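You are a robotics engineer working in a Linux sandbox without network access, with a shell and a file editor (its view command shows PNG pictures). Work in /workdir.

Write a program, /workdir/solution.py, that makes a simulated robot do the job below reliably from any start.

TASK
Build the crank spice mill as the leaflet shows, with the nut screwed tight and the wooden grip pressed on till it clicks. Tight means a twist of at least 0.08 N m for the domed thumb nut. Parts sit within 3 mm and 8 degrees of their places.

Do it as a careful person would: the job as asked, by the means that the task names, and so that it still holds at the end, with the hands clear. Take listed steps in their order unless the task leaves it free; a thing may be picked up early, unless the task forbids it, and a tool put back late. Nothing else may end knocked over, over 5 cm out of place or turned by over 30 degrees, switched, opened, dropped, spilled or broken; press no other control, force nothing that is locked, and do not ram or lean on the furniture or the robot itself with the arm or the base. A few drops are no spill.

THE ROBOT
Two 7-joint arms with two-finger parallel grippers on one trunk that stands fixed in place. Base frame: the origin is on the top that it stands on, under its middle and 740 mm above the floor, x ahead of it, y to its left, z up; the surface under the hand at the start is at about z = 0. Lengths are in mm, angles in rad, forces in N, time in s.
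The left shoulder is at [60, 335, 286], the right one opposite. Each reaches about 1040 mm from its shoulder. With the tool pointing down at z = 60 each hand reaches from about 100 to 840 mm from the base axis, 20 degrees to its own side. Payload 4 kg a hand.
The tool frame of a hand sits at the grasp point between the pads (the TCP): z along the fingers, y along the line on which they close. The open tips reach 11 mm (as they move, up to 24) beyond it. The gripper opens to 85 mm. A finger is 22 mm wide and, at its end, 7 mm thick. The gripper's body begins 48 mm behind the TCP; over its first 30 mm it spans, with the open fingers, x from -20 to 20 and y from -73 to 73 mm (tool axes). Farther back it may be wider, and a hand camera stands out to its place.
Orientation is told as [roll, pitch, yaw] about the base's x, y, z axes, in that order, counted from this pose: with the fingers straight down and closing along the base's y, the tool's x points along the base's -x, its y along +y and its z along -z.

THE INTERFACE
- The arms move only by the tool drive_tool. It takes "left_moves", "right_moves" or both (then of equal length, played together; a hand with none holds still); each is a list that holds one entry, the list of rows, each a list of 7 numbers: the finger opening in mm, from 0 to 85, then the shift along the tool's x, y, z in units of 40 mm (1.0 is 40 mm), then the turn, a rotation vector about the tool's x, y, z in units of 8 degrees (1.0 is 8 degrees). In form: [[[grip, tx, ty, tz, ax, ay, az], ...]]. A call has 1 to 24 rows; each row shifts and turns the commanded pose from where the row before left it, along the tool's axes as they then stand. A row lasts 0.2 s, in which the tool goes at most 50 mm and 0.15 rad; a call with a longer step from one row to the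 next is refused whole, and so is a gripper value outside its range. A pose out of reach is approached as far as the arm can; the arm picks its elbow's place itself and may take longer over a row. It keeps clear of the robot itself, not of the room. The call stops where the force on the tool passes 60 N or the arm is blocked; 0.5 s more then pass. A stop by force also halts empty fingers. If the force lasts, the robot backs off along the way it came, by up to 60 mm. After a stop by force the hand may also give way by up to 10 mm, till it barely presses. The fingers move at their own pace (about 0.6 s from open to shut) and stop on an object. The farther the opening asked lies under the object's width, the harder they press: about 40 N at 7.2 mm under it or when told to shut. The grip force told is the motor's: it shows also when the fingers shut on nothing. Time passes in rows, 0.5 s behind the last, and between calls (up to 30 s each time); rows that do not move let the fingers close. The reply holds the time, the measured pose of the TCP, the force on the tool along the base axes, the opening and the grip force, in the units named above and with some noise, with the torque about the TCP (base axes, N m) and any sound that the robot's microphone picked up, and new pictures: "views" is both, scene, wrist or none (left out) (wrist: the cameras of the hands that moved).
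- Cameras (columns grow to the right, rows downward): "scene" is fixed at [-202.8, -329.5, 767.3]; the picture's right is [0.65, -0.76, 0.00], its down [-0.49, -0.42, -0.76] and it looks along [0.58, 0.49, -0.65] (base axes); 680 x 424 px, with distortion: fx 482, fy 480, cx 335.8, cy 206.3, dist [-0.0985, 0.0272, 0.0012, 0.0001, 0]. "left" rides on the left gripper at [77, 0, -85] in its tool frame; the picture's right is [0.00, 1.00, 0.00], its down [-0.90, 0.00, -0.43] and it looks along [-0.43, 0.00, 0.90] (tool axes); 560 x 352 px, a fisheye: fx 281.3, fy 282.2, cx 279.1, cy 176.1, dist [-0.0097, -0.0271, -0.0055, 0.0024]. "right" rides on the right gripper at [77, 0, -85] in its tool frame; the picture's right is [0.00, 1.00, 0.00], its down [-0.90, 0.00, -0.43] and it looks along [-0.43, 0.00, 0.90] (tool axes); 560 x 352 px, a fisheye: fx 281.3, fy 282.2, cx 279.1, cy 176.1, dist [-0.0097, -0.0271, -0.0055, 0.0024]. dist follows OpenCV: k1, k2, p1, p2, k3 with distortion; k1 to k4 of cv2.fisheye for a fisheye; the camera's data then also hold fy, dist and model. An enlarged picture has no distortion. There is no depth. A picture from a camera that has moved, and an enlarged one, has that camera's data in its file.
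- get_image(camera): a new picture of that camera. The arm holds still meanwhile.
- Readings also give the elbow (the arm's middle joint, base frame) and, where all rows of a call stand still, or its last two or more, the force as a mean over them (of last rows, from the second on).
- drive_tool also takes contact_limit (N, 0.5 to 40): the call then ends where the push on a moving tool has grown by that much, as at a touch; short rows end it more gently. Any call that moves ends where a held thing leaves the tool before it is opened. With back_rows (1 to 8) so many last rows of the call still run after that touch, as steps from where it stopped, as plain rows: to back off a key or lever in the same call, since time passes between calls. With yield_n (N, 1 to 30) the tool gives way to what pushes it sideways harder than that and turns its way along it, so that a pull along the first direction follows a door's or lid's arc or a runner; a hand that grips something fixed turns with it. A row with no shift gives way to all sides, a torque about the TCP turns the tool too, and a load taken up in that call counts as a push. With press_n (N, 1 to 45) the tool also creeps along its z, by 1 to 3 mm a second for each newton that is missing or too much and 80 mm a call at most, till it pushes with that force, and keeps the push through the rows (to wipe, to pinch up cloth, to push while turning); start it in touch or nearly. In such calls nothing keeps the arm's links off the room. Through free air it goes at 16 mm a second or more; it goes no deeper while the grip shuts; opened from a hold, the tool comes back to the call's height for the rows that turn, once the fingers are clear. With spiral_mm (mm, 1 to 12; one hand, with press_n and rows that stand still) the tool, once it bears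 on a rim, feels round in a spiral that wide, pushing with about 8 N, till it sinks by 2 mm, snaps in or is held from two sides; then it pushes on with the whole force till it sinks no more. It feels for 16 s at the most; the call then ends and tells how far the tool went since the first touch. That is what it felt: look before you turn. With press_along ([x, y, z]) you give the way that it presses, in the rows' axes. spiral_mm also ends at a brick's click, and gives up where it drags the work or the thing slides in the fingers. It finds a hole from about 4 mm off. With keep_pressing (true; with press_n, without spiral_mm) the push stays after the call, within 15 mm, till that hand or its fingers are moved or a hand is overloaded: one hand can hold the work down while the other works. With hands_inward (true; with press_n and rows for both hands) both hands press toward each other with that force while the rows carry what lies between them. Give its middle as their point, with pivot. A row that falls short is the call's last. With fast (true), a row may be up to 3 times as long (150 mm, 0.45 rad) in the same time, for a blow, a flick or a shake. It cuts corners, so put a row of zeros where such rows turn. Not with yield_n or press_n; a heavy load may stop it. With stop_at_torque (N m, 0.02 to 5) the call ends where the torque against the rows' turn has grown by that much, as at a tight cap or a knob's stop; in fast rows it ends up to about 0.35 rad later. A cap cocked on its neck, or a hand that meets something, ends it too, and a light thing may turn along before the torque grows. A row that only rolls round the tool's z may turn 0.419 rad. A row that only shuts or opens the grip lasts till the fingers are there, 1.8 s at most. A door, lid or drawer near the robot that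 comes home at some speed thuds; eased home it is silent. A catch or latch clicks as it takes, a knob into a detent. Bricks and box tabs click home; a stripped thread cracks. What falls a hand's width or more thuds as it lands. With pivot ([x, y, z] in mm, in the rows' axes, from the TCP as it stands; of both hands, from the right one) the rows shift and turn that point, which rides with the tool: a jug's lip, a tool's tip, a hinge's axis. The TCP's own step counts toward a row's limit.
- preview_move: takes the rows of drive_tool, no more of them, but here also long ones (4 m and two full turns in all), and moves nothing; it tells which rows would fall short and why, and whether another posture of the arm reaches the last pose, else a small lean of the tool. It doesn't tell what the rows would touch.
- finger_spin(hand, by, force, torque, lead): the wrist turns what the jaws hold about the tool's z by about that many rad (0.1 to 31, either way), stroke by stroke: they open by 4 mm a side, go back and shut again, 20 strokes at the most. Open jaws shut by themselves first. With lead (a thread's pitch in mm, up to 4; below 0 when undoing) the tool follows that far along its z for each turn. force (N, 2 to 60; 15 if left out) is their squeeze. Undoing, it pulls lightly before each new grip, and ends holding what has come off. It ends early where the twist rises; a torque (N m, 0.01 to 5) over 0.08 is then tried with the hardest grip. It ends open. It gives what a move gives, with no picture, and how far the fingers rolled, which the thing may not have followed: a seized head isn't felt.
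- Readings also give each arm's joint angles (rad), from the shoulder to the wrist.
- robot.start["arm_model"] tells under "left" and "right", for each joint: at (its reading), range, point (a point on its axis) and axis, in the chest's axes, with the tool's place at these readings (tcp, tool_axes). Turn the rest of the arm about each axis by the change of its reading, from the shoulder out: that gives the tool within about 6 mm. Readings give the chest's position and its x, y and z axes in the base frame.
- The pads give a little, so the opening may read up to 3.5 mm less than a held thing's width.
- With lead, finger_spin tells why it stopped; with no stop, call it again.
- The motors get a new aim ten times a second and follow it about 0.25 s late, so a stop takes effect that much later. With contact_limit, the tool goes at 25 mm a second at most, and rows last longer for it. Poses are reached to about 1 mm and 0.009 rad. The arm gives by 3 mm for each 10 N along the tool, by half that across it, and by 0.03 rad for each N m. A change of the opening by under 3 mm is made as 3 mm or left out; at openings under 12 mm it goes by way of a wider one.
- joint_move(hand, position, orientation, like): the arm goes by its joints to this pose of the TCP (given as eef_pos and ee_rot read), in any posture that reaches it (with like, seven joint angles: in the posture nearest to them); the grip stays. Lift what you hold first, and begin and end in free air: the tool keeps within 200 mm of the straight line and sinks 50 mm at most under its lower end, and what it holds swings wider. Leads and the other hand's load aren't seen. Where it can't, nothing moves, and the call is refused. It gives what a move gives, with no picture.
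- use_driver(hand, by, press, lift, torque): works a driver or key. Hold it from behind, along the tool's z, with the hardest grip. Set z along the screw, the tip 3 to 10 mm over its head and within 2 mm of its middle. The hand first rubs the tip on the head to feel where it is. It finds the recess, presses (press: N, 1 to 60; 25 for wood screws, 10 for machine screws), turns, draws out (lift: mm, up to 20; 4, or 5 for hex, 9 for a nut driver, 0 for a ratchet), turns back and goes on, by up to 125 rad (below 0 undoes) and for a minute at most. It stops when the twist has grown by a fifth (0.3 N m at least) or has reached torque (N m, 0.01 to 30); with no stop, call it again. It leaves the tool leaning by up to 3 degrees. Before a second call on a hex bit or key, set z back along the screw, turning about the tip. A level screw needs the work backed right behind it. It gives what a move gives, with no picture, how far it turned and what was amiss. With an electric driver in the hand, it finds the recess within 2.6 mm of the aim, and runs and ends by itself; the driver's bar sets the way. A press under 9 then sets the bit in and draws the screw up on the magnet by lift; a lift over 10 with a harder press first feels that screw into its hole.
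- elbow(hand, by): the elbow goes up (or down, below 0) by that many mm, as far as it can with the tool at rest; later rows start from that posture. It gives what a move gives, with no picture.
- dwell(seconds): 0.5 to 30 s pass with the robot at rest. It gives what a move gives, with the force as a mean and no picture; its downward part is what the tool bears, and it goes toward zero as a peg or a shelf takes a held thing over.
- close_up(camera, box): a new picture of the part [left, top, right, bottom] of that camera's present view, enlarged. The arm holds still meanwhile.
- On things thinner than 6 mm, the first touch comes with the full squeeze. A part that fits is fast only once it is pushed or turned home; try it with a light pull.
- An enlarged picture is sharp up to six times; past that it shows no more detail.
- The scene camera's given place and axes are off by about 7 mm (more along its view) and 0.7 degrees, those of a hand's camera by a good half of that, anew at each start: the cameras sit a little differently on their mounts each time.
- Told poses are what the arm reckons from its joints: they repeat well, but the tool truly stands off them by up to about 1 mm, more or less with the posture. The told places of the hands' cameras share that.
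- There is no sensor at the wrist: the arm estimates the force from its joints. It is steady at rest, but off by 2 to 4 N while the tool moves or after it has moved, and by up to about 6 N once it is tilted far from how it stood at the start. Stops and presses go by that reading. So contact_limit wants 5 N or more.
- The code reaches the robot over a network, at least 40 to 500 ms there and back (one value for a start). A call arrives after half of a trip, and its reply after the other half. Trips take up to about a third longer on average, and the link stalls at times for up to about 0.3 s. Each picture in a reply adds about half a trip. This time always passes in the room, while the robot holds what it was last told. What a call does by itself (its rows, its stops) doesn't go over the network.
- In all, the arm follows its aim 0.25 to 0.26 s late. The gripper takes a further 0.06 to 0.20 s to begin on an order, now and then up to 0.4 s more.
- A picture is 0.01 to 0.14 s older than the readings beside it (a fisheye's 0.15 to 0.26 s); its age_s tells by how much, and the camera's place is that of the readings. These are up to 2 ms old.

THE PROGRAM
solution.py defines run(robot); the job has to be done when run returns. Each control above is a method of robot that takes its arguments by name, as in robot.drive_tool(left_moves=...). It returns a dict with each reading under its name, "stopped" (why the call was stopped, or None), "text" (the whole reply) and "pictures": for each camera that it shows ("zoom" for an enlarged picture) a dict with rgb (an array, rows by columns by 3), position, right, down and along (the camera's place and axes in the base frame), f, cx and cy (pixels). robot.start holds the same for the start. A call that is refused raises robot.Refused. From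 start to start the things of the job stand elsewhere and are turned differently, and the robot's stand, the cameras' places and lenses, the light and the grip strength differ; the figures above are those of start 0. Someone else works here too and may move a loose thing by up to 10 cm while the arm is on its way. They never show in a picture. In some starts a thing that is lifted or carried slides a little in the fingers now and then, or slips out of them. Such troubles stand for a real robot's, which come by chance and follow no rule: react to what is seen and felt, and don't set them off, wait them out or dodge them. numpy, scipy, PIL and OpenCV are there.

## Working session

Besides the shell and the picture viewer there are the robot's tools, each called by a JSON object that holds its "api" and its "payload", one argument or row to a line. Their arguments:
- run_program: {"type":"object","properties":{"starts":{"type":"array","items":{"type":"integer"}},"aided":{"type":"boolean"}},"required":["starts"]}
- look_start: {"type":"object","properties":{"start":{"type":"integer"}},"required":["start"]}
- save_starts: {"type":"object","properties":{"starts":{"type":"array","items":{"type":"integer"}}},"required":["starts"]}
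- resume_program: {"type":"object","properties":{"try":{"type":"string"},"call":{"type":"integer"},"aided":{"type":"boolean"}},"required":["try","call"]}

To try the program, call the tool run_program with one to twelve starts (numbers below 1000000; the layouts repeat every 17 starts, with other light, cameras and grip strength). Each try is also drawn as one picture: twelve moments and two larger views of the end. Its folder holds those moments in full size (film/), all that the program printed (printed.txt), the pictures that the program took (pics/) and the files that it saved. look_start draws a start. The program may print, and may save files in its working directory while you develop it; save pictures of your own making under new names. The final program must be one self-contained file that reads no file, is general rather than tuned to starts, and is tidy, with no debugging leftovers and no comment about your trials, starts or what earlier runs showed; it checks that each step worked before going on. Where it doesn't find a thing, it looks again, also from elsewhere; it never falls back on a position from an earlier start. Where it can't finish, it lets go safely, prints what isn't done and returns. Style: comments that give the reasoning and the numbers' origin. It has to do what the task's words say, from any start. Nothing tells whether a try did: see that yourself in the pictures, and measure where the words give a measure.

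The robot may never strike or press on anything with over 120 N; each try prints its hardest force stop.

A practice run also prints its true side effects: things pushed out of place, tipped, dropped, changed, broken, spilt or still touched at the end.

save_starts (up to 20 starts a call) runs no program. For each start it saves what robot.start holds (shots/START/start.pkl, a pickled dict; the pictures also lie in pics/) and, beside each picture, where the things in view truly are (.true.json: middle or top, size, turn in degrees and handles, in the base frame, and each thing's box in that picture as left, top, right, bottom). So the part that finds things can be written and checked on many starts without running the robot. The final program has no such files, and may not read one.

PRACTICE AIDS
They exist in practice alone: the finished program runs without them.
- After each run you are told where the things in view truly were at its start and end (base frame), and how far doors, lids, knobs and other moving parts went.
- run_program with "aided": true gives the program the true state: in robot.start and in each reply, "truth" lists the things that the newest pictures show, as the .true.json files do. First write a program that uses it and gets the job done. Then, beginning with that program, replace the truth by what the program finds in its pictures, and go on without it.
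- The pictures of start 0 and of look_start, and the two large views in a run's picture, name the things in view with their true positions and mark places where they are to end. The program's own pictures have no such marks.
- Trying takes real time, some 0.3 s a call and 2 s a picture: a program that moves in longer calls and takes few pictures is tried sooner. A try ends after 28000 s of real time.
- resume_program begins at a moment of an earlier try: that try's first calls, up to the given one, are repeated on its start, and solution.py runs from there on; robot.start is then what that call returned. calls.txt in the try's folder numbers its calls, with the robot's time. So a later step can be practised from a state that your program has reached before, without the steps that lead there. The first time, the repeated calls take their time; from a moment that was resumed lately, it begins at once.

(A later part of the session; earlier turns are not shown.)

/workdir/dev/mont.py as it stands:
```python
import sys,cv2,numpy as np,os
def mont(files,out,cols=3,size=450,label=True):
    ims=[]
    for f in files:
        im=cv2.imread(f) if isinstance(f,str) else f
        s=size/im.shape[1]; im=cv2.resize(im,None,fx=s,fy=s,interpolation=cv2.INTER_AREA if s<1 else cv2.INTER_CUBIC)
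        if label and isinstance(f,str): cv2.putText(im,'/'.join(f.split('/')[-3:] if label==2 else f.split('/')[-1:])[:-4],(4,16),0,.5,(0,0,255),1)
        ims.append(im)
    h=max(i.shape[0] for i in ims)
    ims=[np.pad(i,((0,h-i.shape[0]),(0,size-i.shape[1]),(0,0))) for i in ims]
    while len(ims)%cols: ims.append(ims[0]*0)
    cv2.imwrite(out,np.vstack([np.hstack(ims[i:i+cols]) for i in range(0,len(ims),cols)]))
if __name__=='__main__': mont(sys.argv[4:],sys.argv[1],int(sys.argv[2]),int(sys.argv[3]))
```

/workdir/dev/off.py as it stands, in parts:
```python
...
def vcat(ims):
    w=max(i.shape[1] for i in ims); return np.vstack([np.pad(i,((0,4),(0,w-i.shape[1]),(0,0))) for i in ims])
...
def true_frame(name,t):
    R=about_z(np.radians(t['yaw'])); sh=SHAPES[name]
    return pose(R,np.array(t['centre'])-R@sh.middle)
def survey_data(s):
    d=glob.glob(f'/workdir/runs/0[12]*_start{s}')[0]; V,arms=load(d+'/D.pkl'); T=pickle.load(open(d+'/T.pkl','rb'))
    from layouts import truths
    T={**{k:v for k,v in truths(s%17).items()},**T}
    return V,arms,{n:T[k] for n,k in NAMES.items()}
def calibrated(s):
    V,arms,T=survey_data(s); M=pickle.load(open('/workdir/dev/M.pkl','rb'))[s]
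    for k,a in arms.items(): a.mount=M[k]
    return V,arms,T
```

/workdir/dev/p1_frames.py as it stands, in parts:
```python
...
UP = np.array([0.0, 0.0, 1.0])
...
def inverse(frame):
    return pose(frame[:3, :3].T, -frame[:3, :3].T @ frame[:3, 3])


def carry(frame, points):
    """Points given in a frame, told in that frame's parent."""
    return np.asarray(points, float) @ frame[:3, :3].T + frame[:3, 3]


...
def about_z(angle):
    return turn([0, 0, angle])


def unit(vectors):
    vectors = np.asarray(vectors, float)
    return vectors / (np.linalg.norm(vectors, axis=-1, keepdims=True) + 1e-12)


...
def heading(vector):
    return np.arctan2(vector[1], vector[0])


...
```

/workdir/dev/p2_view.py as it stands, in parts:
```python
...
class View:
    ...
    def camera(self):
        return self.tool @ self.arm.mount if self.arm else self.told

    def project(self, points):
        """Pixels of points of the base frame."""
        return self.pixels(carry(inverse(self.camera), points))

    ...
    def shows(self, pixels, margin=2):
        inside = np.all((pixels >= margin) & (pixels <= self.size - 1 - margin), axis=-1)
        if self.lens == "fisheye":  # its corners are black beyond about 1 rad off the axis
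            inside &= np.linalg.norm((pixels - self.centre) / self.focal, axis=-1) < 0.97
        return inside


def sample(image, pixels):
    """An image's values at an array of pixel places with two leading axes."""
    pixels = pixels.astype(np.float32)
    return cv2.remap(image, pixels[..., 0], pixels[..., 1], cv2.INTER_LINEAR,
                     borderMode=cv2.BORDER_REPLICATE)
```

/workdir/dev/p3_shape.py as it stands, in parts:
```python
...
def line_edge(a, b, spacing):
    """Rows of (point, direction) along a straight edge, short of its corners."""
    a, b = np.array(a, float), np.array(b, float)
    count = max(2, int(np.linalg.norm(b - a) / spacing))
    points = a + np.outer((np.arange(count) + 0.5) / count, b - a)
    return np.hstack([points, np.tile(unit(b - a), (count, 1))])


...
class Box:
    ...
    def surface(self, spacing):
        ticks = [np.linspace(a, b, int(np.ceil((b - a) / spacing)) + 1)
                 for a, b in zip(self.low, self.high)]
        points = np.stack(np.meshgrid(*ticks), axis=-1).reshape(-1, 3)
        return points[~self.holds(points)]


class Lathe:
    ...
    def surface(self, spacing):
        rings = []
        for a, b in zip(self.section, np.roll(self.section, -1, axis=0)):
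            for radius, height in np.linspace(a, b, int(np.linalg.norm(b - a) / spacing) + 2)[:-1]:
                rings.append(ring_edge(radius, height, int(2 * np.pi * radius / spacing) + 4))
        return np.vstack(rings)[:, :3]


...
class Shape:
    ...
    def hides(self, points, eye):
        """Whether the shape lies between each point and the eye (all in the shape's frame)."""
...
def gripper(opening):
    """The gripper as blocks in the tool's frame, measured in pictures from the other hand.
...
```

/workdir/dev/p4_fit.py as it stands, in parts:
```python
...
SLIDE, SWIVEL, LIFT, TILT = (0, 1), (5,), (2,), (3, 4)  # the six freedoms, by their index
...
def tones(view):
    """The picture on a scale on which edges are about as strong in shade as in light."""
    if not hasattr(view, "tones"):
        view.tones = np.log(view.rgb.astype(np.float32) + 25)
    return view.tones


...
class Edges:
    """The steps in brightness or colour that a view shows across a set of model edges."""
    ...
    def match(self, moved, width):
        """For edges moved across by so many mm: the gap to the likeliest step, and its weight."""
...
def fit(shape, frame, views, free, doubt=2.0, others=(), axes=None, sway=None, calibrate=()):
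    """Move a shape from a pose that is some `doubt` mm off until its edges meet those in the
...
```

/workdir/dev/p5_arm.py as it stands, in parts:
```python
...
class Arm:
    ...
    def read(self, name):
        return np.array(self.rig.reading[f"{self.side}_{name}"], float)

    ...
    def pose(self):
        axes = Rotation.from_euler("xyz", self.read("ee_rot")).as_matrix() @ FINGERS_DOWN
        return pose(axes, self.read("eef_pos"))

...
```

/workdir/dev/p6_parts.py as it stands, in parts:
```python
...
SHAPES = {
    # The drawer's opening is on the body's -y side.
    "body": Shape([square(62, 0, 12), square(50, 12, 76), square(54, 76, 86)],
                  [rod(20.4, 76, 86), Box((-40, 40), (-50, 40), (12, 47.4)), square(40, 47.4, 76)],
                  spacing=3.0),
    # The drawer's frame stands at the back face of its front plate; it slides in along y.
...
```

View /workdir/start0/pics/000_scene.png

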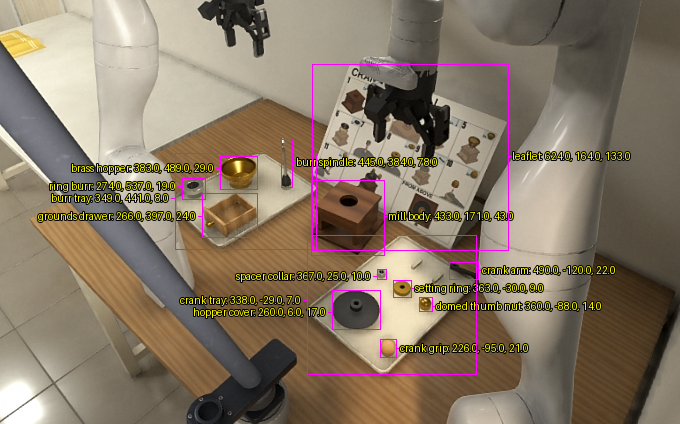

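```bash
cd /workdir; cat > /tmp/l.py <<'E'
exec(open('/workdir/dev/off.py').read())
for s in range(17,34):
    V,arms,T=survey_data(s)
    print(s,s%17,' '.join(f"{n[:6]}({t['centre'][0]:.0f},{t['centre'][1]:.0f},{t['foot_top_z'][0]:.0f}"+(f";{t['yaw']:.0f}" if n in('body','drawer','crank','burr tray','crank tray') else '')+(f";t{t['tilt']}" if t['tilt']>1 else '')+")" for n,t in T.items()))
E
OMP_NUM_THREADS=1 python3 /tmp/l.py; python3 dev/layouts.py >/dev/null
```

```text
17 0 body(433,171,0;-81) drawer(266,397,4;-94) ring b(274,537,4) spindl(445,384,5) hopper(383,489,4) cover(260,6,4) collar(367,25,4) settin(363,-30,4) crank(490,-120,-1;-68;t23) nut(360,-88,4) grip(226,-95,4) burr t(349,441,0;-94) crank (338,-29,0;-94) leafle(624,164,0)
18 1 body(353,-101,0;40) drawer(254,119,4;-98) ring b(266,237,4) spindl(433,96,5) hopper(377,204,4) cover(240,-328,4) collar(343,-296,4) settin(347,-351,4) crank(448,-293,4;-96;t6) nut(351,-408,4) grip(222,-413,4) burr t(340,158,0;-98) crank (322,-352,0;-86) leafle(640,-129,0)
19 2 body(370,-105,0;-83) drawer(287,122,4;-179) ring b(149,154,0) spindl(476,80,5) hopper(406,180,4) cover(274,-316,4) collar(401,-280,4) settin(401,-335,4) crank(510,-448,0;2) nut(401,-393,4) grip(193,-397,0) burr t(376,130,0;-90) crank (376,-335,0;-90) leafle(642,-111,0)
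20 3 body(440,-131,0;-73) drawer(251,50,4;-93) ring b(247,155,4) spindl(431,39,5) hopper(367,143,4) cover(305,-312,4) collar(401,-280,4) settin(401,-335,4) crank(489,-314,13;-84) nut(401,-393,4) grip(207,-342,0) burr t(334,95,0;-93) crank (376,-335,0;-90) leafle(636,-110,0)
21 4 body(319,71,0;83) drawer(258,306,4;-96) ring b(225,426,4) spindl(437,286,5) hopper(378,393,4) cover(289,-94,4) collar(401,-80,4) settin(401,-135,4) crank(473,-144,4;0) nut(401,-193,4) grip(141,-203,0) burr t(343,347,0;-96) crank (376,-135,0;-90) leafle(636,90,0)
22 5 body(291,194,0;-159) drawer(196,380,4;-90) ring b(4,473,0) spindl(376,380,5) hopper(306,480,4) cover(196,-5,4) collar(301,20,4) settin(301,-35,4) crank(233,80,-2;178;t46) nut(301,-93,4) grip(108,6,0) burr t(276,430,0;-90) crank (276,-35,0;-90) leafle(542,194,0)
23 6 body(407,-102,0;-171) drawer(296,80,4;-90) ring b(168,134,0) spindl(476,80,5) hopper(406,180,4) cover(255,-307,4) collar(375,-305,4) settin(373,-360,4) crank(464,-432,12;-147) nut(372,-418,4) grip(232,-423,4) burr t(376,130,0;-90) crank (348,-359,0;-91) leafle(646,-122,0)
24 7 body(397,95,0;-125) drawer(296,332,4;176) ring b(168,340,0) spindl(476,280,5) hopper(406,380,4) cover(296,-105,4) collar(401,-80,4) settin(401,-135,4) crank(404,-51,3;-169;t20) nut(401,-193,4) grip(142,-188,0) burr t(376,330,0;-90) crank (376,-135,0;-90) leafle(645,96,0)
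25 8 body(345,169,0;67) drawer(296,380,4;-90) ring b(186,423,0) spindl(476,380,5) hopper(406,480,4) cover(296,-5,4) collar(401,20,4) settin(401,-35,4) crank(495,-104,12;-117) nut(401,-93,4) grip(187,-123,0) burr t(376,430,0;-90) crank (376,-35,0;-90) leafle(644,204,0)
26 9 body(376,-83,0;-9) drawer(296,80,4;-90) ring b(134,55,0) spindl(476,80,5) hopper(406,180,4) cover(257,-305,4) collar(362,-278,4) settin(363,-333,4) crank(499,-379,0;10;t12) nut(364,-391,4) grip(249,-407,4) burr t(376,130,0;-90) crank (338,-334,0;-89) leafle(636,-110,0)
27 10 body(411,-142,0;25) drawer(269,60,4;-81) ring b(229,147,4) spindl(446,88,5) hopper(361,176,4) cover(292,-306,4) collar(383,-298,4) settin(385,-353,4) crank(507,-422,11;-38;t2) nut(386,-411,4) grip(237,-405,4) burr t(340,122,0;-81) crank (360,-354,0;-88) leafle(632,-129,0)
28 11 body(371,91,0;79) drawer(197,282,4;-97) ring b(199,387,4) spindl(375,260,5) hopper(318,367,4) cover(234,-135,4) collar(351,-130,4) settin(351,-185,4) crank(366,-70,0;-5) nut(351,-243,4) grip(156,-237,0) burr t(282,321,0;-97) crank (326,-185,0;-90) leafle(586,40,0)
29 12 body(330,255,0;19) drawer(236,423,4;-85) ring b(203,562,4) spindl(415,440,5) hopper(336,533,4) cover(236,68,4) collar(351,70,4) settin(351,15,4) crank(364,130,0;176) nut(351,-43,4) grip(249,-61,4) burr t(310,480,0;-85) crank (326,15,0;-90) leafle(590,204,0)
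30 13 body(371,-116,0;-132) drawer(253,108,4;-96) ring b(282,243,4) spindl(432,88,5) hopper(374,195,4) cover(296,-305,4) collar(401,-280,4) settin(401,-335,4) crank(394,-453,0;-7) nut(401,-393,4) grip(269,-410,4) burr t(338,149,0;-96) crank (376,-335,0;-90) leafle(643,-147,0)
31 14 body(365,-110,0;-91) drawer(259,101,4;-89) ring b(241,227,4) spindl(450,67,5) hopper(390,173,4) cover(303,-336,4) collar(401,-280,4) settin(401,-335,4) crank(398,-433,12;1) nut(401,-393,4) grip(170,-342,0) burr t(355,126,0;-95) crank (376,-335,0;-90) leafle(636,-110,0)
32 15 body(318,90,0;-180) drawer(253,296,4;-96) ring b(255,401,4) spindl(432,275,5) hopper(374,383,4) cover(296,-105,4) collar(401,-80,4) settin(401,-135,4) crank(405,-120,14;134) nut(401,-193,4) grip(180,-112,0) burr t(338,336,0;-96) crank (376,-135,0;-90) leafle(647,110,0)
33 16 body(314,-89,0;131) drawer(242,101,4;-88) ring b(199,201,4) spindl(421,107,5) hopper(348,205,4) cover(206,-343,4) collar(308,-306,4) settin(314,-361,4) crank(379,-384,13;124) nut(320,-418,4) grip(169,-429,4) burr t(320,154,0;-88) crank (289,-364,0;-84) leafle(595,-131,0)
```

View /tmp/a.png

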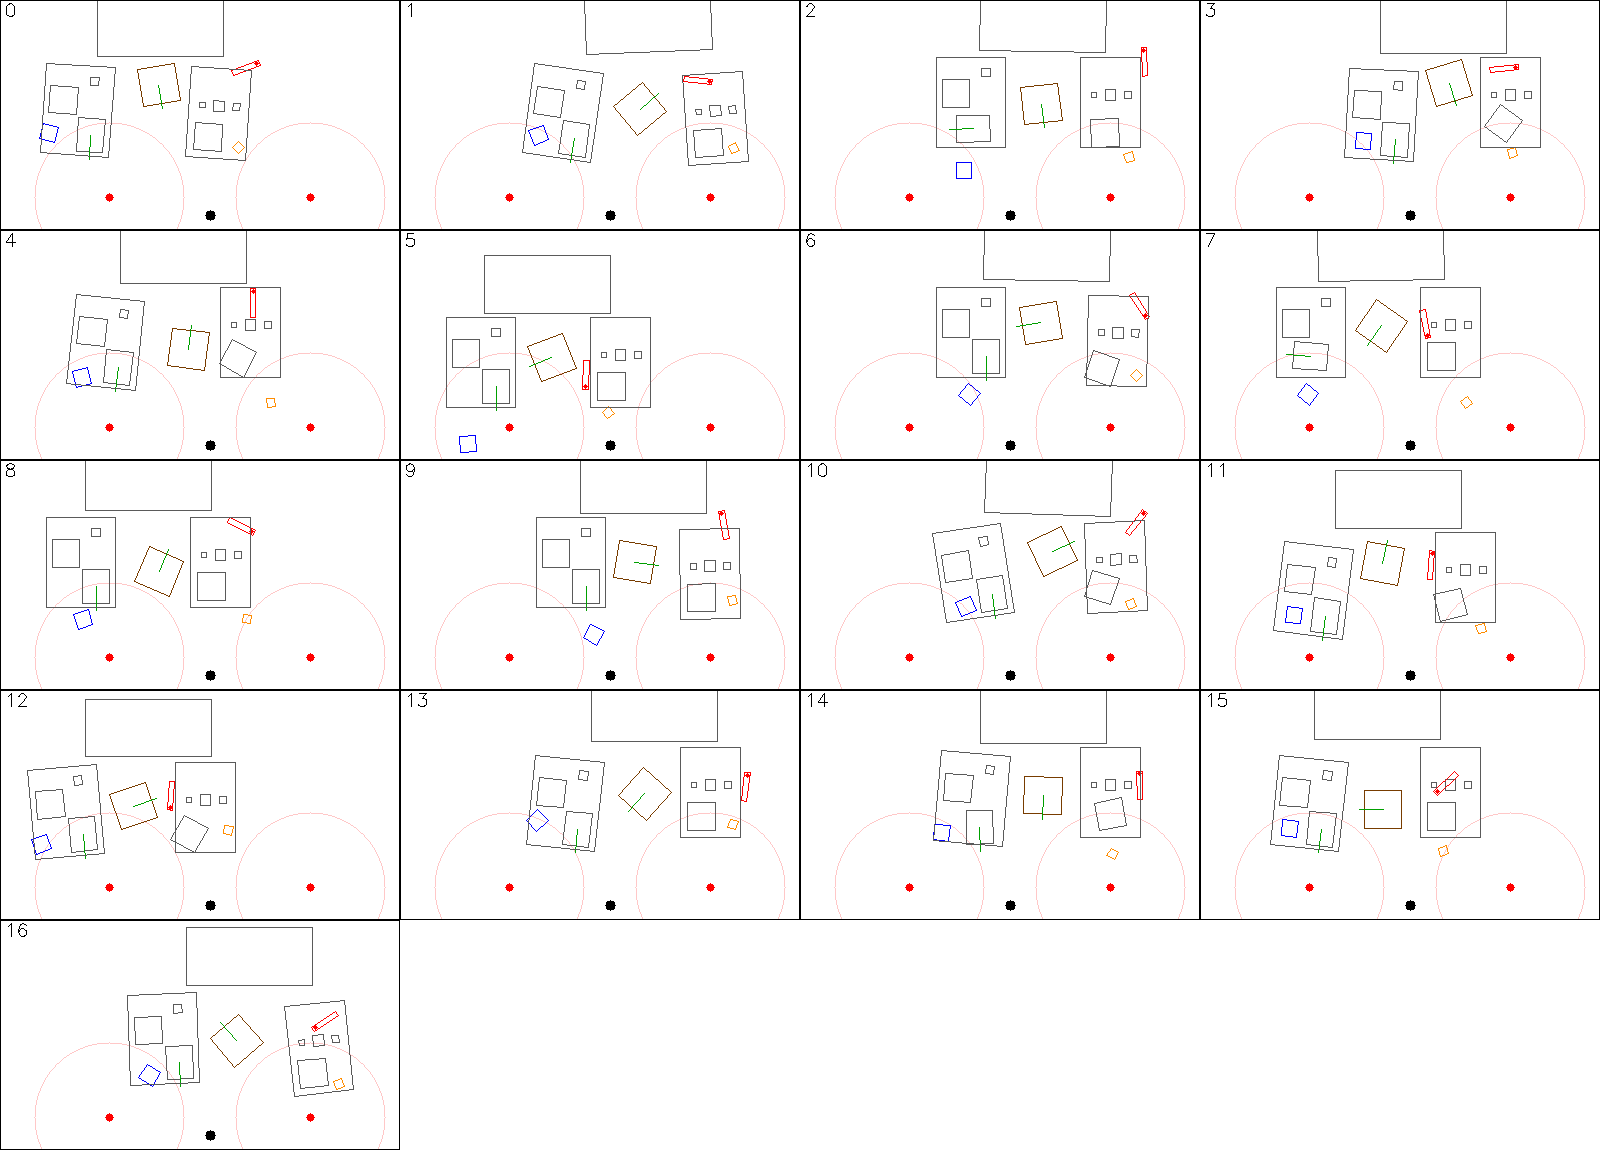

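```bash
cd /workdir; git mv 2>/dev/null; mv dev/p5_arm.py dev/p6_arm.py; mv dev/p6_parts.py dev/p7_parts.py
cat > dev/p5_chart.py <<'E'
# ======================================================================================
# Searching the bench for a shape
# ======================================================================================

def clear_pixels(view):
    """1 where a view shows the room, 0 outside its field and on its own gripper."""
    if not hasattr(view, "clear"):
        grid = np.stack(np.meshgrid(*map(np.arange, view.size)), axis=-1)
        view.clear = view.shows(grid, 4).astype(np.float32)
        for block in gripper(view.opening)[3:] if view.arm else ():
            outline = view.project(carry(view.tool, block.surface(20.0))).astype(np.int32)
            cv2.fillConvexPoly(view.clear, cv2.convexHull(outline), 0)
        view.clear = cv2.erode(view.clear, np.ones((9, 9)))
    return view.clear


class Chart:
    """Views laid over each other on level planes. Only the edges that lie at a plane's own
    height fall together there, so matching a thing plane by plane also tests its height."""

    CELL = 1.5  # mm; about what a pixel spans from the height of the survey
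    RISE = 4.0  # mm between planes
    MESH = 8  # the lens model is worked out for every eighth cell, and interpolated

    def __init__(self, views, low, high):
        self.views, self.low = list(views), np.array(low, float)
        knots = [np.arange(a, b, self.CELL * self.MESH) + self.CELL * (self.MESH - 1) / 2
                 for a, b in zip(low, high)]
        self.mesh = np.stack([*np.meshgrid(*knots), np.zeros([len(k) for k in knots[::-1]])], -1)
        self.planes = {}

    def plane(self, height):
        """The edges on a plane, as two channels: the cosine and sine of twice the heading
        of the step across them, which makes light-to-dark and dark-to-light the same."""
        if height not in self.planes:
            edges, weights = 0, 0
            for view in self.views:
                sight = view.camera[:3, 3] - self.mesh - height * UP
                steep = unit(sight)[..., 2:] ** 4  # slanting views blur and hide more
                fine = cv2.resize(np.concatenate([view.project(self.mesh + height * UP), steep], -1)
                                  .astype(np.float32), None, fx=self.MESH, fy=self.MESH)
                weight = sample(clear_pixels(view), fine) * fine[..., 2]
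                image = sample(tones(view), fine)
                dx, dy = (cv2.Sobel(image, -1, *order, scale=1 / 8) for order in ((1, 0), (0, 1)))
                mean = np.full((1, 3), 1 / 3)
                cos, sin = cv2.transform(dx * dx - dy * dy, mean), cv2.transform(2 * dx * dy, mean)
                gain = weight / (cv2.magnitude(cos, sin) + 0.025 ** 2)
                edges, weights = edges + cv2.merge([cos * gain, sin * gain]), weights + weight
            self.planes[height] = edges / (weights[..., None] + 0.02)
        return self.planes[height]

    def guesses(self, shape, feet, period, count=4, allowed=None):
        """The likeliest poses of a shape that stands upright at one of the heights `feet`,
        as (score, frame). It looks the same after a turn by `period` (0 if it is round)."""
        pool = int(np.clip(shape.reach / 30, 1, 3))  # large things are sought on coarser cells
        cell = pool * self.CELL
        edges = shape.edges(5000 * UP)
        edges = edges[np.abs(edges[:, 5]) < 0.3]
        half = int(np.hypot(*edges[:, :2].T).max() / cell) + 1
        coarse = functools.cache(lambda height: cv2.split(cv2.resize(
            self.plane(height), None, fx=1 / pool, fy=1 / pool, interpolation=cv2.INTER_AREA)))
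        tried = list(itertools.product(feet, np.arange(0, period or 0.01, 2.5 / half)))
        best, which = -1, 0
        for k, (foot, yaw) in enumerate(tried):
            cells = np.round(carry(pose(about_z(yaw)), edges[:, :3])[:, :2] / cell).astype(int) + half
            twice = 2 * (yaw + np.arctan2(edges[:, 4], edges[:, 3])) + np.pi
            heights = np.round((foot + edges[:, 2]) / self.RISE) * self.RISE
            score = 0
            for height in np.unique(heights):
                for channel, wanted in zip(coarse(height), (np.cos(twice), np.sin(twice))):
                    kernel = np.zeros((2 * half + 1,) * 2, np.float32)
                    np.add.at(kernel, tuple(cells.T[::-1]), wanted * (heights == height) / len(edges))
                    score = score + cv2.filter2D(channel, -1, kernel, borderType=cv2.BORDER_CONSTANT)
            best, which = np.maximum(score, best), np.where(score > best, k, which)
        peaks = np.argwhere(best >= cv2.dilate(best, np.ones((9, 9))))
        found = []
        for row, column in sorted(peaks, key=lambda peak: -best[tuple(peak)]):
            foot, yaw = tried[which[row, column]]
            place = self.low + np.array([column, row]) * cell + (cell - self.CELL) / 2
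            frame = pose(about_z(yaw), [*place, foot])
            if allowed is None or allowed(frame):
                found.append((float(best[row, column]), frame))
            if len(found) == count:
                break
        return found

E
cat > /tmp/t1.py <<'E'
exec(open('/workdir/dev/off.py').read())
PER={'body':np.pi/2,'drawer':2*np.pi,'crank':2*np.pi,'burr tray':np.pi,'crank tray':np.pi}
for s in map(int,sys.argv[1:]):
    V,arms,T=calibrated(s); t0=time.time()
    ch=Chart([v for v in V if v.tag=='survey' or v.tag=='start' and v.arm],(-60,-560),(640,720))
    out=[]
    for n in ['body','burr tray','crank tray','drawer','hopper','cover','ring burr','spindle','setting ring','grip','nut','collar','crank']:
        sh=SHAPES[n]; F=true_frame(n,T[n]); t1=time.time()
        G=ch.guesses(sh,[0] if n in('body','burr tray','crank tray') else [2,10,18] if n=='crank' else [3],PER.get(n,0),8)
        d=[np.linalg.norm((carry(g,sh.middle)-T[n]['centre'])[:2]) for _,g in G]
        ok=[k for k in range(len(G)) if d[k]<(12 if n in('crank','burr tray','crank tray') else 6)]
        bad=[G[k][0] for k in range(len(G)) if d[k]>sh.reach*.5+5]
        out.append(f"{n[:7]} #{ok[0] if ok else '-'} {G[ok[0]][0] if ok else 0:.2f}/{max(bad+[0]):.2f}")
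    print(s,f'{time.time()-t0:.0f}s',' | '.join(out),flush=True)
E
OMP_NUM_THREADS=1 python3 /tmp/t1.py 17 18 19 22
```

```text
17 69s body #0 0.35/0.22 | burr tr #0 0.55/0.34 | crank t #0 0.56/0.42 | drawer #1 0.48/0.30 | hopper #0 0.89/0.29 | cover #0 0.75/0.23 | ring bu #0 0.64/0.34 | spindle #1 0.22/0.22 | setting #0 0.80/0.37 | grip #0 0.51/0.51 | nut #0 0.61/0.37 | collar #0 0.53/0.40 | crank #4 0.39/0.42
18 67s body #0 0.30/0.22 | burr tr #0 0.53/0.36 | crank t #0 0.57/0.41 | drawer #1 0.48/0.30 | hopper #0 0.88/0.29 | cover #0 0.78/0.27 | ring bu #0 0.57/0.35 | spindle #0 0.32/0.27 | setting #0 0.80/0.47 | grip #0 0.55/0.52 | nut #0 0.69/0.46 | collar #0 0.56/0.47 | crank #0 0.50/0.48
19 67s body #0 0.39/0.20 | burr tr #0 0.57/0.35 | crank t #0 0.58/0.46 | drawer #1 0.45/0.30 | hopper #0 0.87/0.31 | cover #0 0.69/0.26 | ring bu #0 0.69/0.30 | spindle #0 0.30/0.24 | setting #0 0.79/0.43 | grip #2 0.46/0.61 | nut #0 0.66/0.38 | collar #0 0.54/0.42 | crank #1 0.47/0.47
22 69s body #0 0.34/0.20 | burr tr #0 0.52/0.35 | crank t #0 0.57/0.42 | drawer #1 0.45/0.32 | hopper #0 0.87/0.31 | cover #0 0.73/0.25 | ring bu #- 0.00/0.26 | spindle #0 0.26/0.25 | setting #0 0.72/0.41 | grip #0 0.56/0.46 | nut #0 0.62/0.39 | collar #0 0.54/0.43 | crank #1 0.44/0.45
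```

```bash
cd /workdir; python3 - <<'E'
s=open('dev/p5_chart.py').read()
a=s.index("    def guesses"); 
s=s[:a]+'''    def guesses(self, shape, feet, period, count=4, allowed=None):
        """The likeliest poses of a shape that stands upright at one of the heights `feet`,
        as (score, frame). It looks the same after a turn by `period` (0 if it is round)."""
        pool = int(np.clip(shape.reach / 22, 1, 3))  # large things are sought on coarser cells
        cell, margin = pool * self.CELL, int(shape.reach / (pool * self.CELL)) + 1
        middle = shape.middle * [1, 1, 0]
        edges = shape.edges(5000 * UP)
        edges = edges[np.abs(edges[:, 5]) < 0.3]
        edges = edges[::len(edges) // 90 + 1]

        @functools.cache
        def pooled(height):
            small = cv2.resize(self.plane(height), None, fx=1 / pool, fy=1 / pool,
                               interpolation=cv2.INTER_AREA)
            return [np.pad(channel, margin) for channel in cv2.split(small)]

        tried = list(itertools.product(feet, np.arange(0, period or 0.01, 2.5 / margin)))
        best, which = -1, 0
        for k, (foot, yaw) in enumerate(tried):
            score = 0
            for point, direction in zip((edges[:, :3] - middle) @ about_z(yaw).T, edges[:, 3:]):
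                cos, sin = pooled(round((foot + point[2]) / self.RISE) * self.RISE)
                column, row = np.round(point[:2] / cell).astype(int) + margin
                window = np.s_[row:row + len(cos) - 2 * margin,
                               column:column + len(cos[0]) - 2 * margin]
                twice = 2 * (yaw + heading(direction)) + np.pi
                score = score + cv2.addWeighted(cos[window], np.cos(twice), sin[window],
                                                np.sin(twice), 0)
            best, which = np.maximum(score, best), np.where(score > best, k, which)
        peaks = np.argwhere((best >= cv2.dilate(best, np.ones((9, 9)))) & (best > 0.08 * len(edges)))
        found = []
        for row, column in sorted(peaks, key=lambda peak: -best[tuple(peak)]):
            foot, yaw = tried[which[row, column]]
            place = self.low + np.array([column, row]) * cell + (cell - self.CELL) / 2
            frame = pose(about_z(yaw), [*place, foot] - about_z(yaw) @ middle)
            if len(found) < count and (allowed is None or allowed(frame)):
                found.append((best[row, column] / len(edges), frame))
        return found

'''
open('dev/p5_chart.py','w').write(s)
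E
OMP_NUM_THREADS=1 python3 /tmp/t1.py 17 18 19 20 21 22 23 24 25 > /tmp/o1 & OMP_NUM_THREADS=1 python3 /tmp/t1.py 26 27 28 29 30 31 32 33 > /tmp/o2; wait; cat /tmp/o1 /tmp/o2
```

```text
17 9s body #0 0.33/0.22 | burr tr #0 0.55/0.36 | crank t #0 0.53/0.40 | drawer #1 0.40/0.29 | hopper #0 0.86/0.30 | cover #0 0.63/0.22 | ring bu #0 0.65/0.34 | spindle #3 0.19/0.23 | setting #0 0.80/0.37 | grip #0 0.51/0.51 | nut #0 0.60/0.37 | collar #0 0.52/0.41 | crank #2 0.38/0.43
18 8s body #0 0.34/0.23 | burr tr #0 0.53/0.35 | crank t #0 0.56/0.42 | drawer #1 0.41/0.29 | hopper #0 0.84/0.30 | cover #0 0.74/0.26 | ring bu #0 0.56/0.36 | spindle #0 0.28/0.23 | setting #0 0.79/0.48 | grip #0 0.55/0.52 | nut #0 0.68/0.46 | collar #0 0.55/0.48 | crank #0 0.47/0.45
19 8s body #0 0.40/0.20 | burr tr #0 0.52/0.36 | crank t #0 0.57/0.45 | drawer #1 0.46/0.28 | hopper #0 0.85/0.31 | cover #0 0.65/0.25 | ring bu #0 0.68/0.30 | spindle #0 0.24/0.21 | setting #0 0.79/0.43 | grip #2 0.47/0.63 | nut #0 0.67/0.38 | collar #0 0.52/0.43 | crank #1 0.42/0.44
20 9s body #0 0.31/0.23 | burr tr #0 0.57/0.38 | crank t #0 0.59/0.44 | drawer #1 0.42/0.29 | hopper #0 0.85/0.24 | cover #0 0.66/0.26 | ring bu #0 0.59/0.36 | spindle #1 0.22/0.23 | setting #0 0.76/0.43 | grip #0 0.55/0.50 | nut #0 0.68/0.45 | collar #0 0.57/0.46 | crank #0 0.49/0.43
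21 8s body #0 0.34/0.21 | burr tr #0 0.52/0.36 | crank t #0 0.58/0.38 | drawer #1 0.37/0.30 | hopper #0 0.84/0.29 | cover #0 0.64/0.23 | ring bu #0 0.60/0.34 | spindle #0 0.21/0.19 | setting #0 0.70/0.37 | grip #2 0.39/0.50 | nut #0 0.56/0.34 | collar #0 0.46/0.39 | crank #0 0.48/0.39
22 8s body #0 0.34/0.20 | burr tr #0 0.47/0.35 | crank t #0 0.57/0.39 | drawer #1 0.43/0.32 | hopper #0 0.84/0.31 | cover #0 0.65/0.23 | ring bu #- 0.00/0.27 | spindle #0 0.22/0.22 | setting #0 0.72/0.41 | grip #0 0.57/0.47 | nut #0 0.61/0.40 | collar #0 0.54/0.43 | crank #2 0.40/0.46
23 9s body #0 0.32/0.24 | burr tr #0 0.51/0.33 | crank t #0 0.55/0.44 | drawer #- 0.00/0.29 | hopper #0 0.86/0.27 | cover #0 0.64/0.22 | ring bu #0 0.68/0.29 | spindle #0 0.27/0.24 | setting #0 0.75/0.46 | grip #1 0.54/0.59 | nut #0 0.71/0.39 | collar #0 0.57/0.44 | crank #0 0.47/0.44
24 9s body #0 0.33/0.21 | burr tr #0 0.50/0.34 | crank t #0 0.58/0.43 | drawer #0 0.45/0.31 | hopper #0 0.84/0.29 | cover #0 0.69/0.26 | ring bu #0 0.66/0.35 | spindle #1 0.21/0.22 | setting #0 0.75/0.40 | grip #1 0.55/0.60 | nut #0 0.63/0.37 | collar #0 0.52/0.41 | crank #5 0.40/0.43
25 8s body #0 0.30/0.23 | burr tr #0 0.49/0.35 | crank t #0 0.54/0.41 | drawer #1 0.43/0.29 | hopper #0 0.85/0.30 | cover #0 0.67/0.27 | ring bu #0 0.59/0.36 | spindle #0 0.26/0.23 | setting #0 0.75/0.36 | grip #1 0.60/0.70 | nut #0 0.65/0.40 | collar #0 0.49/0.46 | crank #0 0.42/0.41
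26 9s body #0 0.34/0.22 | burr tr #0 0.50/0.36 | crank t #0 0.58/0.44 | drawer #- 0.00/0.31 | hopper #0 0.85/0.29 | cover #0 0.69/0.22 | ring bu #0 0.69/0.30 | spindle #1 0.24/0.26 | setting #0 0.81/0.49 | grip #1 0.59/0.65 | nut #0 0.73/0.43 | collar #0 0.55/0.54 | crank #- 0.00/0.44
27 9s body #0 0.27/0.23 | burr tr #0 0.54/0.34 | crank t #0 0.58/0.43 | drawer #1 0.43/0.30 | hopper #0 0.84/0.28 | cover #0 0.65/0.21 | ring bu #0 0.58/0.28 | spindle #2 0.21/0.23 | setting #0 0.79/0.43 | grip #2 0.41/0.49 | nut #0 0.62/0.41 | collar #0 0.53/0.40 | crank #1 0.43/0.45
28 8s body #0 0.31/0.19 | burr tr #0 0.53/0.40 | crank t #0 0.61/0.41 | drawer #1 0.33/0.30 | hopper #0 0.84/0.26 | cover #0 0.60/0.24 | ring bu #0 0.59/0.32 | spindle #2 0.19/0.22 | setting #0 0.76/0.38 | grip #0 0.51/0.50 | nut #0 0.60/0.41 | collar #0 0.48/0.37 | crank #0 0.43/0.43
29 8s body #0 0.37/0.21 | burr tr #0 0.53/0.36 | crank t #0 0.56/0.41 | drawer #1 0.42/0.33 | hopper #0 0.83/0.35 | cover #0 0.64/0.22 | ring bu #0 0.57/0.29 | spindle #0 0.26/0.20 | setting #0 0.73/0.37 | grip #0 0.58/0.47 | nut #0 0.61/0.40 | collar #0 0.52/0.40 | crank #0 0.45/0.45
30 8s body #0 0.30/0.24 | burr tr #0 0.57/0.42 | crank t #0 0.63/0.44 | drawer #1 0.38/0.31 | hopper #0 0.82/0.27 | cover #0 0.67/0.23 | ring bu #0 0.59/0.30 | spindle #1 0.22/0.23 | setting #0 0.79/0.47 | grip #0 0.58/0.46 | nut #0 0.67/0.42 | collar #0 0.53/0.47 | crank #0 0.46/0.43
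31 9s body #0 0.41/0.22 | burr tr #0 0.49/0.39 | crank t #0 0.58/0.39 | drawer #- 0.00/0.29 | hopper #0 0.87/0.28 | cover #0 0.73/0.25 | ring bu #0 0.56/0.33 | spindle #0 0.26/0.25 | setting #0 0.80/0.43 | grip #0 0.57/0.52 | nut #0 0.69/0.42 | collar #0 0.56/0.45 | crank #0 0.50/0.45
32 9s body #0 0.36/0.22 | burr tr #0 0.54/0.35 | crank t #0 0.61/0.43 | drawer #1 0.37/0.30 | hopper #0 0.86/0.26 | cover #0 0.68/0.26 | ring bu #0 0.58/0.31 | spindle #0 0.23/0.23 | setting #0 0.51/0.38 | grip #0 0.62/0.56 | nut #0 0.67/0.39 | collar #0 0.48/0.45 | crank #0 0.46/0.43
33 8s body #0 0.31/0.23 | burr tr #0 0.47/0.33 | crank t #0 0.55/0.37 | drawer #1 0.41/0.26 | hopper #0 0.87/0.29 | cover #0 0.62/0.23 | ring bu #0 0.53/0.35 | spindle #0 0.26/0.23 | setting #0 0.76/0.45 | grip #0 0.48/0.48 | nut #0 0.66/0.45 | collar #0 0.50/0.43 | crank #0 0.43/0.43
```

```bash
cd /workdir; cat > /tmp/t2.py <<'E'
exec(open('/workdir/dev/off.py').read())
ims=[]
for s in (22,26):
    V,arms,T=calibrated(s)
    ch=Chart([v for v in V if v.tag=='survey' or v.tag=='start' and v.arm],(-60,-560),(640,720))
    e=ch.plane(16.); m=np.linalg.norm(e,axis=2)
    im=cv2.cvtColor(np.uint8(255*np.clip(m,0,1)),cv2.COLOR_GRAY2BGR)
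    P=lambda p:tuple(np.int32((p[:2]-ch.low)/1.5))
    for n,per,feet,col in(('crank',2*np.pi,[2,10,18],(0,0,255)),('grip',0,[3],(0,255,0)),('drawer',2*np.pi,[3],(255,128,0))):
        for k,(sc,g) in enumerate(ch.guesses(SHAPES[n],feet,per,4)):
            for p in carry(g,SHAPES[n].edges(5000*UP)[::2,:3]): cv2.circle(im,P(p),0,col,-1)
            cv2.putText(im,str(k),P(g[:3,3]+[0,25,0]),0,.5,col,1)
    ims.append(np.ascontiguousarray(im.transpose(1,0,2)[::-1,::-1]))
cv2.imwrite('/tmp/a.png',cv2.resize(vcat(ims),None,fx=1.4,fy=1.4))
E
OMP_NUM_THREADS=1 python3 /tmp/t2.py
```

```text
(no output)
```

View /tmp/a.png

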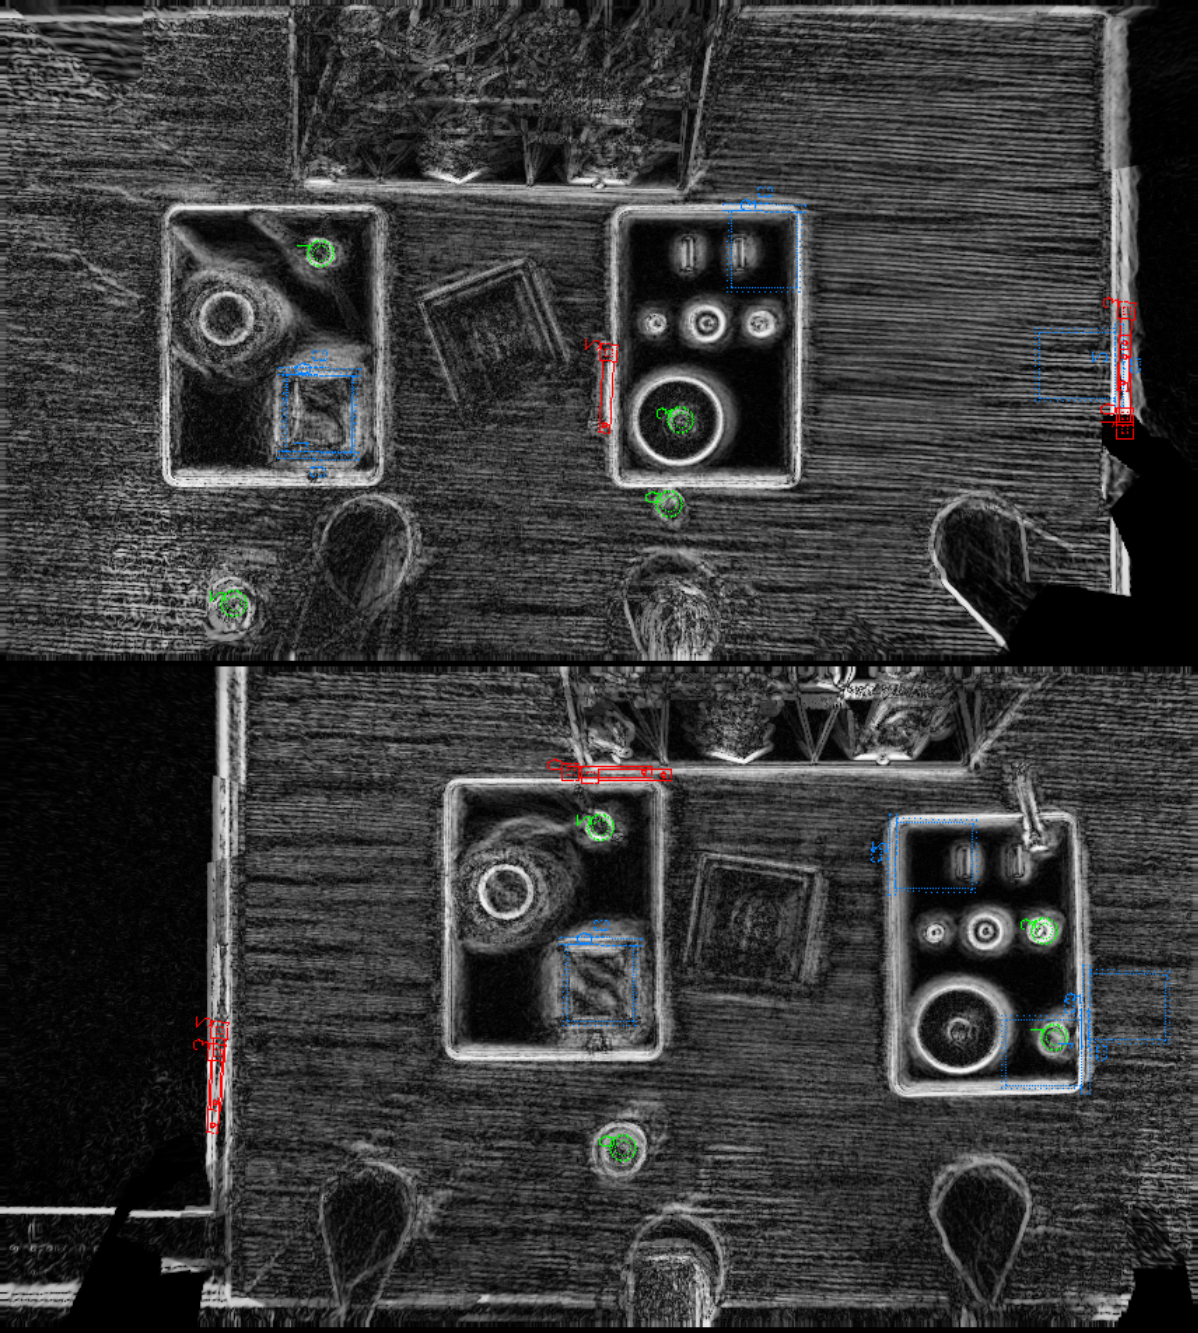

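```bash
cd /workdir; cat > /tmp/t3.py <<'E'
exec(open('/workdir/dev/off.py').read())
def colour(shape,frame,views):
    pts=carry(frame,shape.cloud); out=[]
    for v in views:
        eye=v.camera[:3,3]; px=v.project(pts)
        keep=~shape.hides(shape.cloud,carry(inverse(frame),eye))&(sample(clear_pixels(v),px[None])[0]>.5)&v.shows(px)
        if keep.sum()>5: out.append(np.median(sample(tones(v),px[None,keep])[0],axis=0))
    return np.median(out,axis=0)
def best_views(V,p,n=4):
    def q(v):
        px=v.project(p); return float(v.shows(px))*sample(clear_pixels(v),px[None,None])[0,0]*unit(v.camera[:3,3]-p)[2]
    return [v for v in sorted(V,key=q,reverse=True)[:n] if q(v)>.3]
R={}
for s in range(17,34):
    V,arms,T=calibrated(s); V=[v for v in V if v.tag=='survey']
    for n in ['body','burr tray','crank tray','drawer','hopper','cover','ring burr','spindle','setting ring','grip','nut','collar','crank','table']:
        if n=='table': sh=SHAPES['cover']; F=pose(None,[T['body']['centre'][0]-130,T['body']['centre'][1],-10])
        else: sh=SHAPES[n]; F=true_frame(n,T[n])
        if n=='crank' and T[n]['tilt']>7: continue
        W=best_views(V,carry(F,sh.middle))
        if not W: print(s,n,'no view'); continue
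        c=colour(sh,F,W); R.setdefault(n,[]).append([c[0]-c[1],c[1]-c[2],c[1]])
for n,a in R.items():
    a=np.array(a); print(f'{n:14}',len(a),'r-g',np.percentile(a[:,0],[0,50,100]),'g-b',np.percentile(a[:,1],[0,50,100]),'g',np.percentile(a[:,2],[0,50,100]),'r-b',np.percentile(a[:,0]+a[:,1],[0,50,100]))
E
OMP_NUM_THREADS=1 python3 /tmp/t3.py
```

```text
body           17 r-g [0.12 0.19 0.29] g-b [0.12 0.18 0.23] g [4.12 4.44 4.51] r-b [0.3  0.36 0.52]
burr tray      17 r-g [0.07 0.1  0.18] g-b [0.14 0.18 0.21] g [4.93 5.14 5.34] r-b [0.22 0.29 0.38]
crank tray     17 r-g [0.03 0.09 0.15] g-b [0.11 0.15 0.2 ] g [4.99 5.35 5.58] r-b [0.15 0.25 0.35]
drawer         17 r-g [0.21 0.27 0.34] g-b [0.36 0.38 0.44] g [4.52 4.78 5.02] r-b [0.57 0.67 0.76]
hopper         17 r-g [0.22 0.26 0.36] g-b [0.59 0.63 0.7 ] g [4.45 4.63 4.77] r-b [0.83 0.9  0.97]
cover          17 r-g [0.01 0.06 0.12] g-b [0.03 0.05 0.09] g [4.14 4.49 4.77] r-b [0.05 0.11 0.21]
ring burr      17 r-g [0.03 0.1  0.19] g-b [0.08 0.14 0.2 ] g [4.5  4.9  5.09] r-b [0.12 0.22 0.38]
spindle        17 r-g [0.08 0.12 0.23] g-b [0.13 0.2  0.26] g [4.72 4.93 5.12] r-b [0.23 0.32 0.48]
setting ring   17 r-g [0.16 0.22 0.27] g-b [0.4  0.73 0.83] g [4.63 4.99 5.42] r-b [0.62 0.95 1.1 ]
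grip           17 r-g [0.16 0.26 0.36] g-b [0.29 0.36 0.45] g [4.64 4.88 5.18] r-b [0.46 0.63 0.79]
nut            17 r-g [0.18 0.22 0.28] g-b [0.42 0.5  0.57] g [4.58 4.89 5.11] r-b [0.63 0.71 0.84]
collar         17 r-g [0.03 0.09 0.11] g-b [0.08 0.12 0.15] g [4.65 5.03 5.14] r-b [0.12 0.2  0.26]
table          17 r-g [0.2  0.25 0.33] g-b [0.3  0.35 0.45] g [4.57 4.96 5.18] r-b [0.5  0.61 0.77]
crank          13 r-g [0.05 0.1  0.2 ] g-b [0.08 0.09 0.17] g [4.21 4.51 4.78] r-b [0.13 0.2  0.37]
```

```bash
cd /workdir; cat > /tmp/t4.py <<'E'
exec(open('/workdir/dev/off.py').read())
LINTEL=line_edge((-38,-50,47.4),(38,-50,47.4),3)
JAMBS=np.vstack([line_edge((x,-50,14),(x,-50,45),3) for x in(-40,40)])
B=SHAPES['body']
for s in range(17,34):
    V,arms,T=calibrated(s); F=true_frame('body',T['body'])
    F=fit(B,F,[v for v in V if v.tag=='cal'],SLIDE+SWIVEL,1.5).frame
    line=f'{s} '
    for k in range(4):
        G=F@pose(about_z(k*np.pi/2)); c=carry(G,[0,-50,30]); res=[]
        for v in V:
            if not v.arm: continue
            ob=unit(v.camera[:3,3]-c)@-G[:3,1]
            px=v.project(c)
            if ob<.33 or not v.shows(px,20) or sample(clear_pixels(v),px[None,None])[0,0]<.5: continue
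            e=[Edges(v,carry(G,E[:,:3]),E[:,3:]@G[:3,:3].T,4).match(np.zeros(len(E)),1.0)[1].mean() for E in(LINTEL,JAMBS)]
            res.append((ob,*e,v.tag[0]))
        res.sort(key=lambda r:-r[1]-r[2])
        line+=f" || {len(res)}: "+' '.join(f'{r[3]}{r[0]:.2f}:{r[1]:.2f},{r[2]:.2f}' for r in res[:2])
    print(line)
E
OMP_NUM_THREADS=1 python3 /tmp/t4.py
```

```text
17  || 0:  || 1: s0.44:0.15,0.07 || 0:  || 5: s0.48:0.27,0.12 s0.77:0.25,0.08
18  || 6: c0.39:0.98,0.75 s0.58:0.77,0.64 || 3: s0.57:0.20,0.10 s0.58:0.16,0.11 || 2: s0.56:0.03,0.31 s0.39:0.03,0.18 || 4: s0.39:0.20,0.37 c0.39:0.26,0.12
19  || 1: s0.35:0.61,0.33 || 5: s0.65:0.28,0.22 s0.74:0.14,0.30 || 0:  || 3: s0.35:0.33,0.19 s0.70:0.27,0.13
20  || 2: s0.46:0.67,0.53 s0.39:0.51,0.48 || 7: c0.37:0.45,0.54 s0.37:0.34,0.28 || 0:  || 3: s0.35:0.34,0.22 s0.33:0.39,0.14
21  || 3: c0.36:0.98,0.81 s0.36:0.51,0.54 || 4: s0.78:0.26,0.14 s0.77:0.24,0.16 || 0:  || 2: s0.71:0.24,0.18 s0.68:0.14,0.19
22  || 0:  || 0:  || 2: s0.52:0.21,0.18 s0.76:0.07,0.31 || 0: 
23  || 3: s0.71:0.93,0.88 s0.84:0.82,0.85 || 1: s0.43:0.13,0.12 || 5: s0.60:0.10,0.62 s0.71:0.22,0.41 || 0: 
24  || 2: s0.52:0.91,0.75 s0.39:0.89,0.28 || 4: s0.39:0.24,0.32 s0.59:0.27,0.24 || 4: c0.39:0.25,0.79 s0.41:0.11,0.57 || 5: s0.66:0.14,0.07 s0.56:0.18,0.03
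25  || 3: c0.37:0.60,0.66 s0.37:0.36,0.39 || 5: s0.64:0.29,0.16 s0.77:0.11,0.31 || 1: s0.40:0.10,0.34 || 3: c0.39:0.41,0.28 s0.39:0.22,0.11
26  || 5: s0.74:0.89,0.69 s0.68:0.84,0.53 || 0:  || 3: s0.46:0.18,0.39 s0.76:0.08,0.46 || 0: 
27  || 7: c0.37:0.99,0.80 s0.46:0.97,0.55 || 0:  || 1: s0.63:0.15,0.35 || 3: s0.37:0.29,0.12 c0.37:0.20,0.11
28  || 2: c0.35:0.92,0.87 s0.35:0.81,0.25 || 5: s0.44:0.22,0.22 s0.73:0.34,0.05 || 0:  || 5: c0.35:0.41,0.29 s0.35:0.32,0.30
29  || 2: s0.48:0.52,0.77 s0.34:0.32,0.45 || 1: s0.49:0.27,0.23 || 2: s0.75:0.11,0.44 s0.39:0.11,0.27 || 0: 
30  || 2: s0.49:0.96,0.49 s0.35:0.38,0.81 || 6: c0.38:0.30,0.27 s0.38:0.25,0.29 || 6: c0.38:0.22,0.81 s0.38:0.14,0.59 || 2: s0.51:0.23,0.10 s0.62:0.09,0.05
31  || 0:  || 5: s0.46:0.22,0.25 s0.75:0.19,0.18 || 0:  || 3: s0.43:0.24,0.21 s0.75:0.24,0.06
32  || 5: s0.76:0.92,0.54 s0.75:0.92,0.46 || 0:  || 3: s0.77:0.10,0.42 s0.73:0.04,0.46 || 4: c0.34:0.33,0.25 s0.35:0.42,0.12
33  || 3: s0.65:0.83,0.48 s0.63:0.91,0.33 || 1: s0.50:0.10,0.10 || 4: c0.40:0.29,0.87 s0.40:0.16,0.54 || 7: c0.39:0.43,0.41 s0.38:0.44,0.08
```

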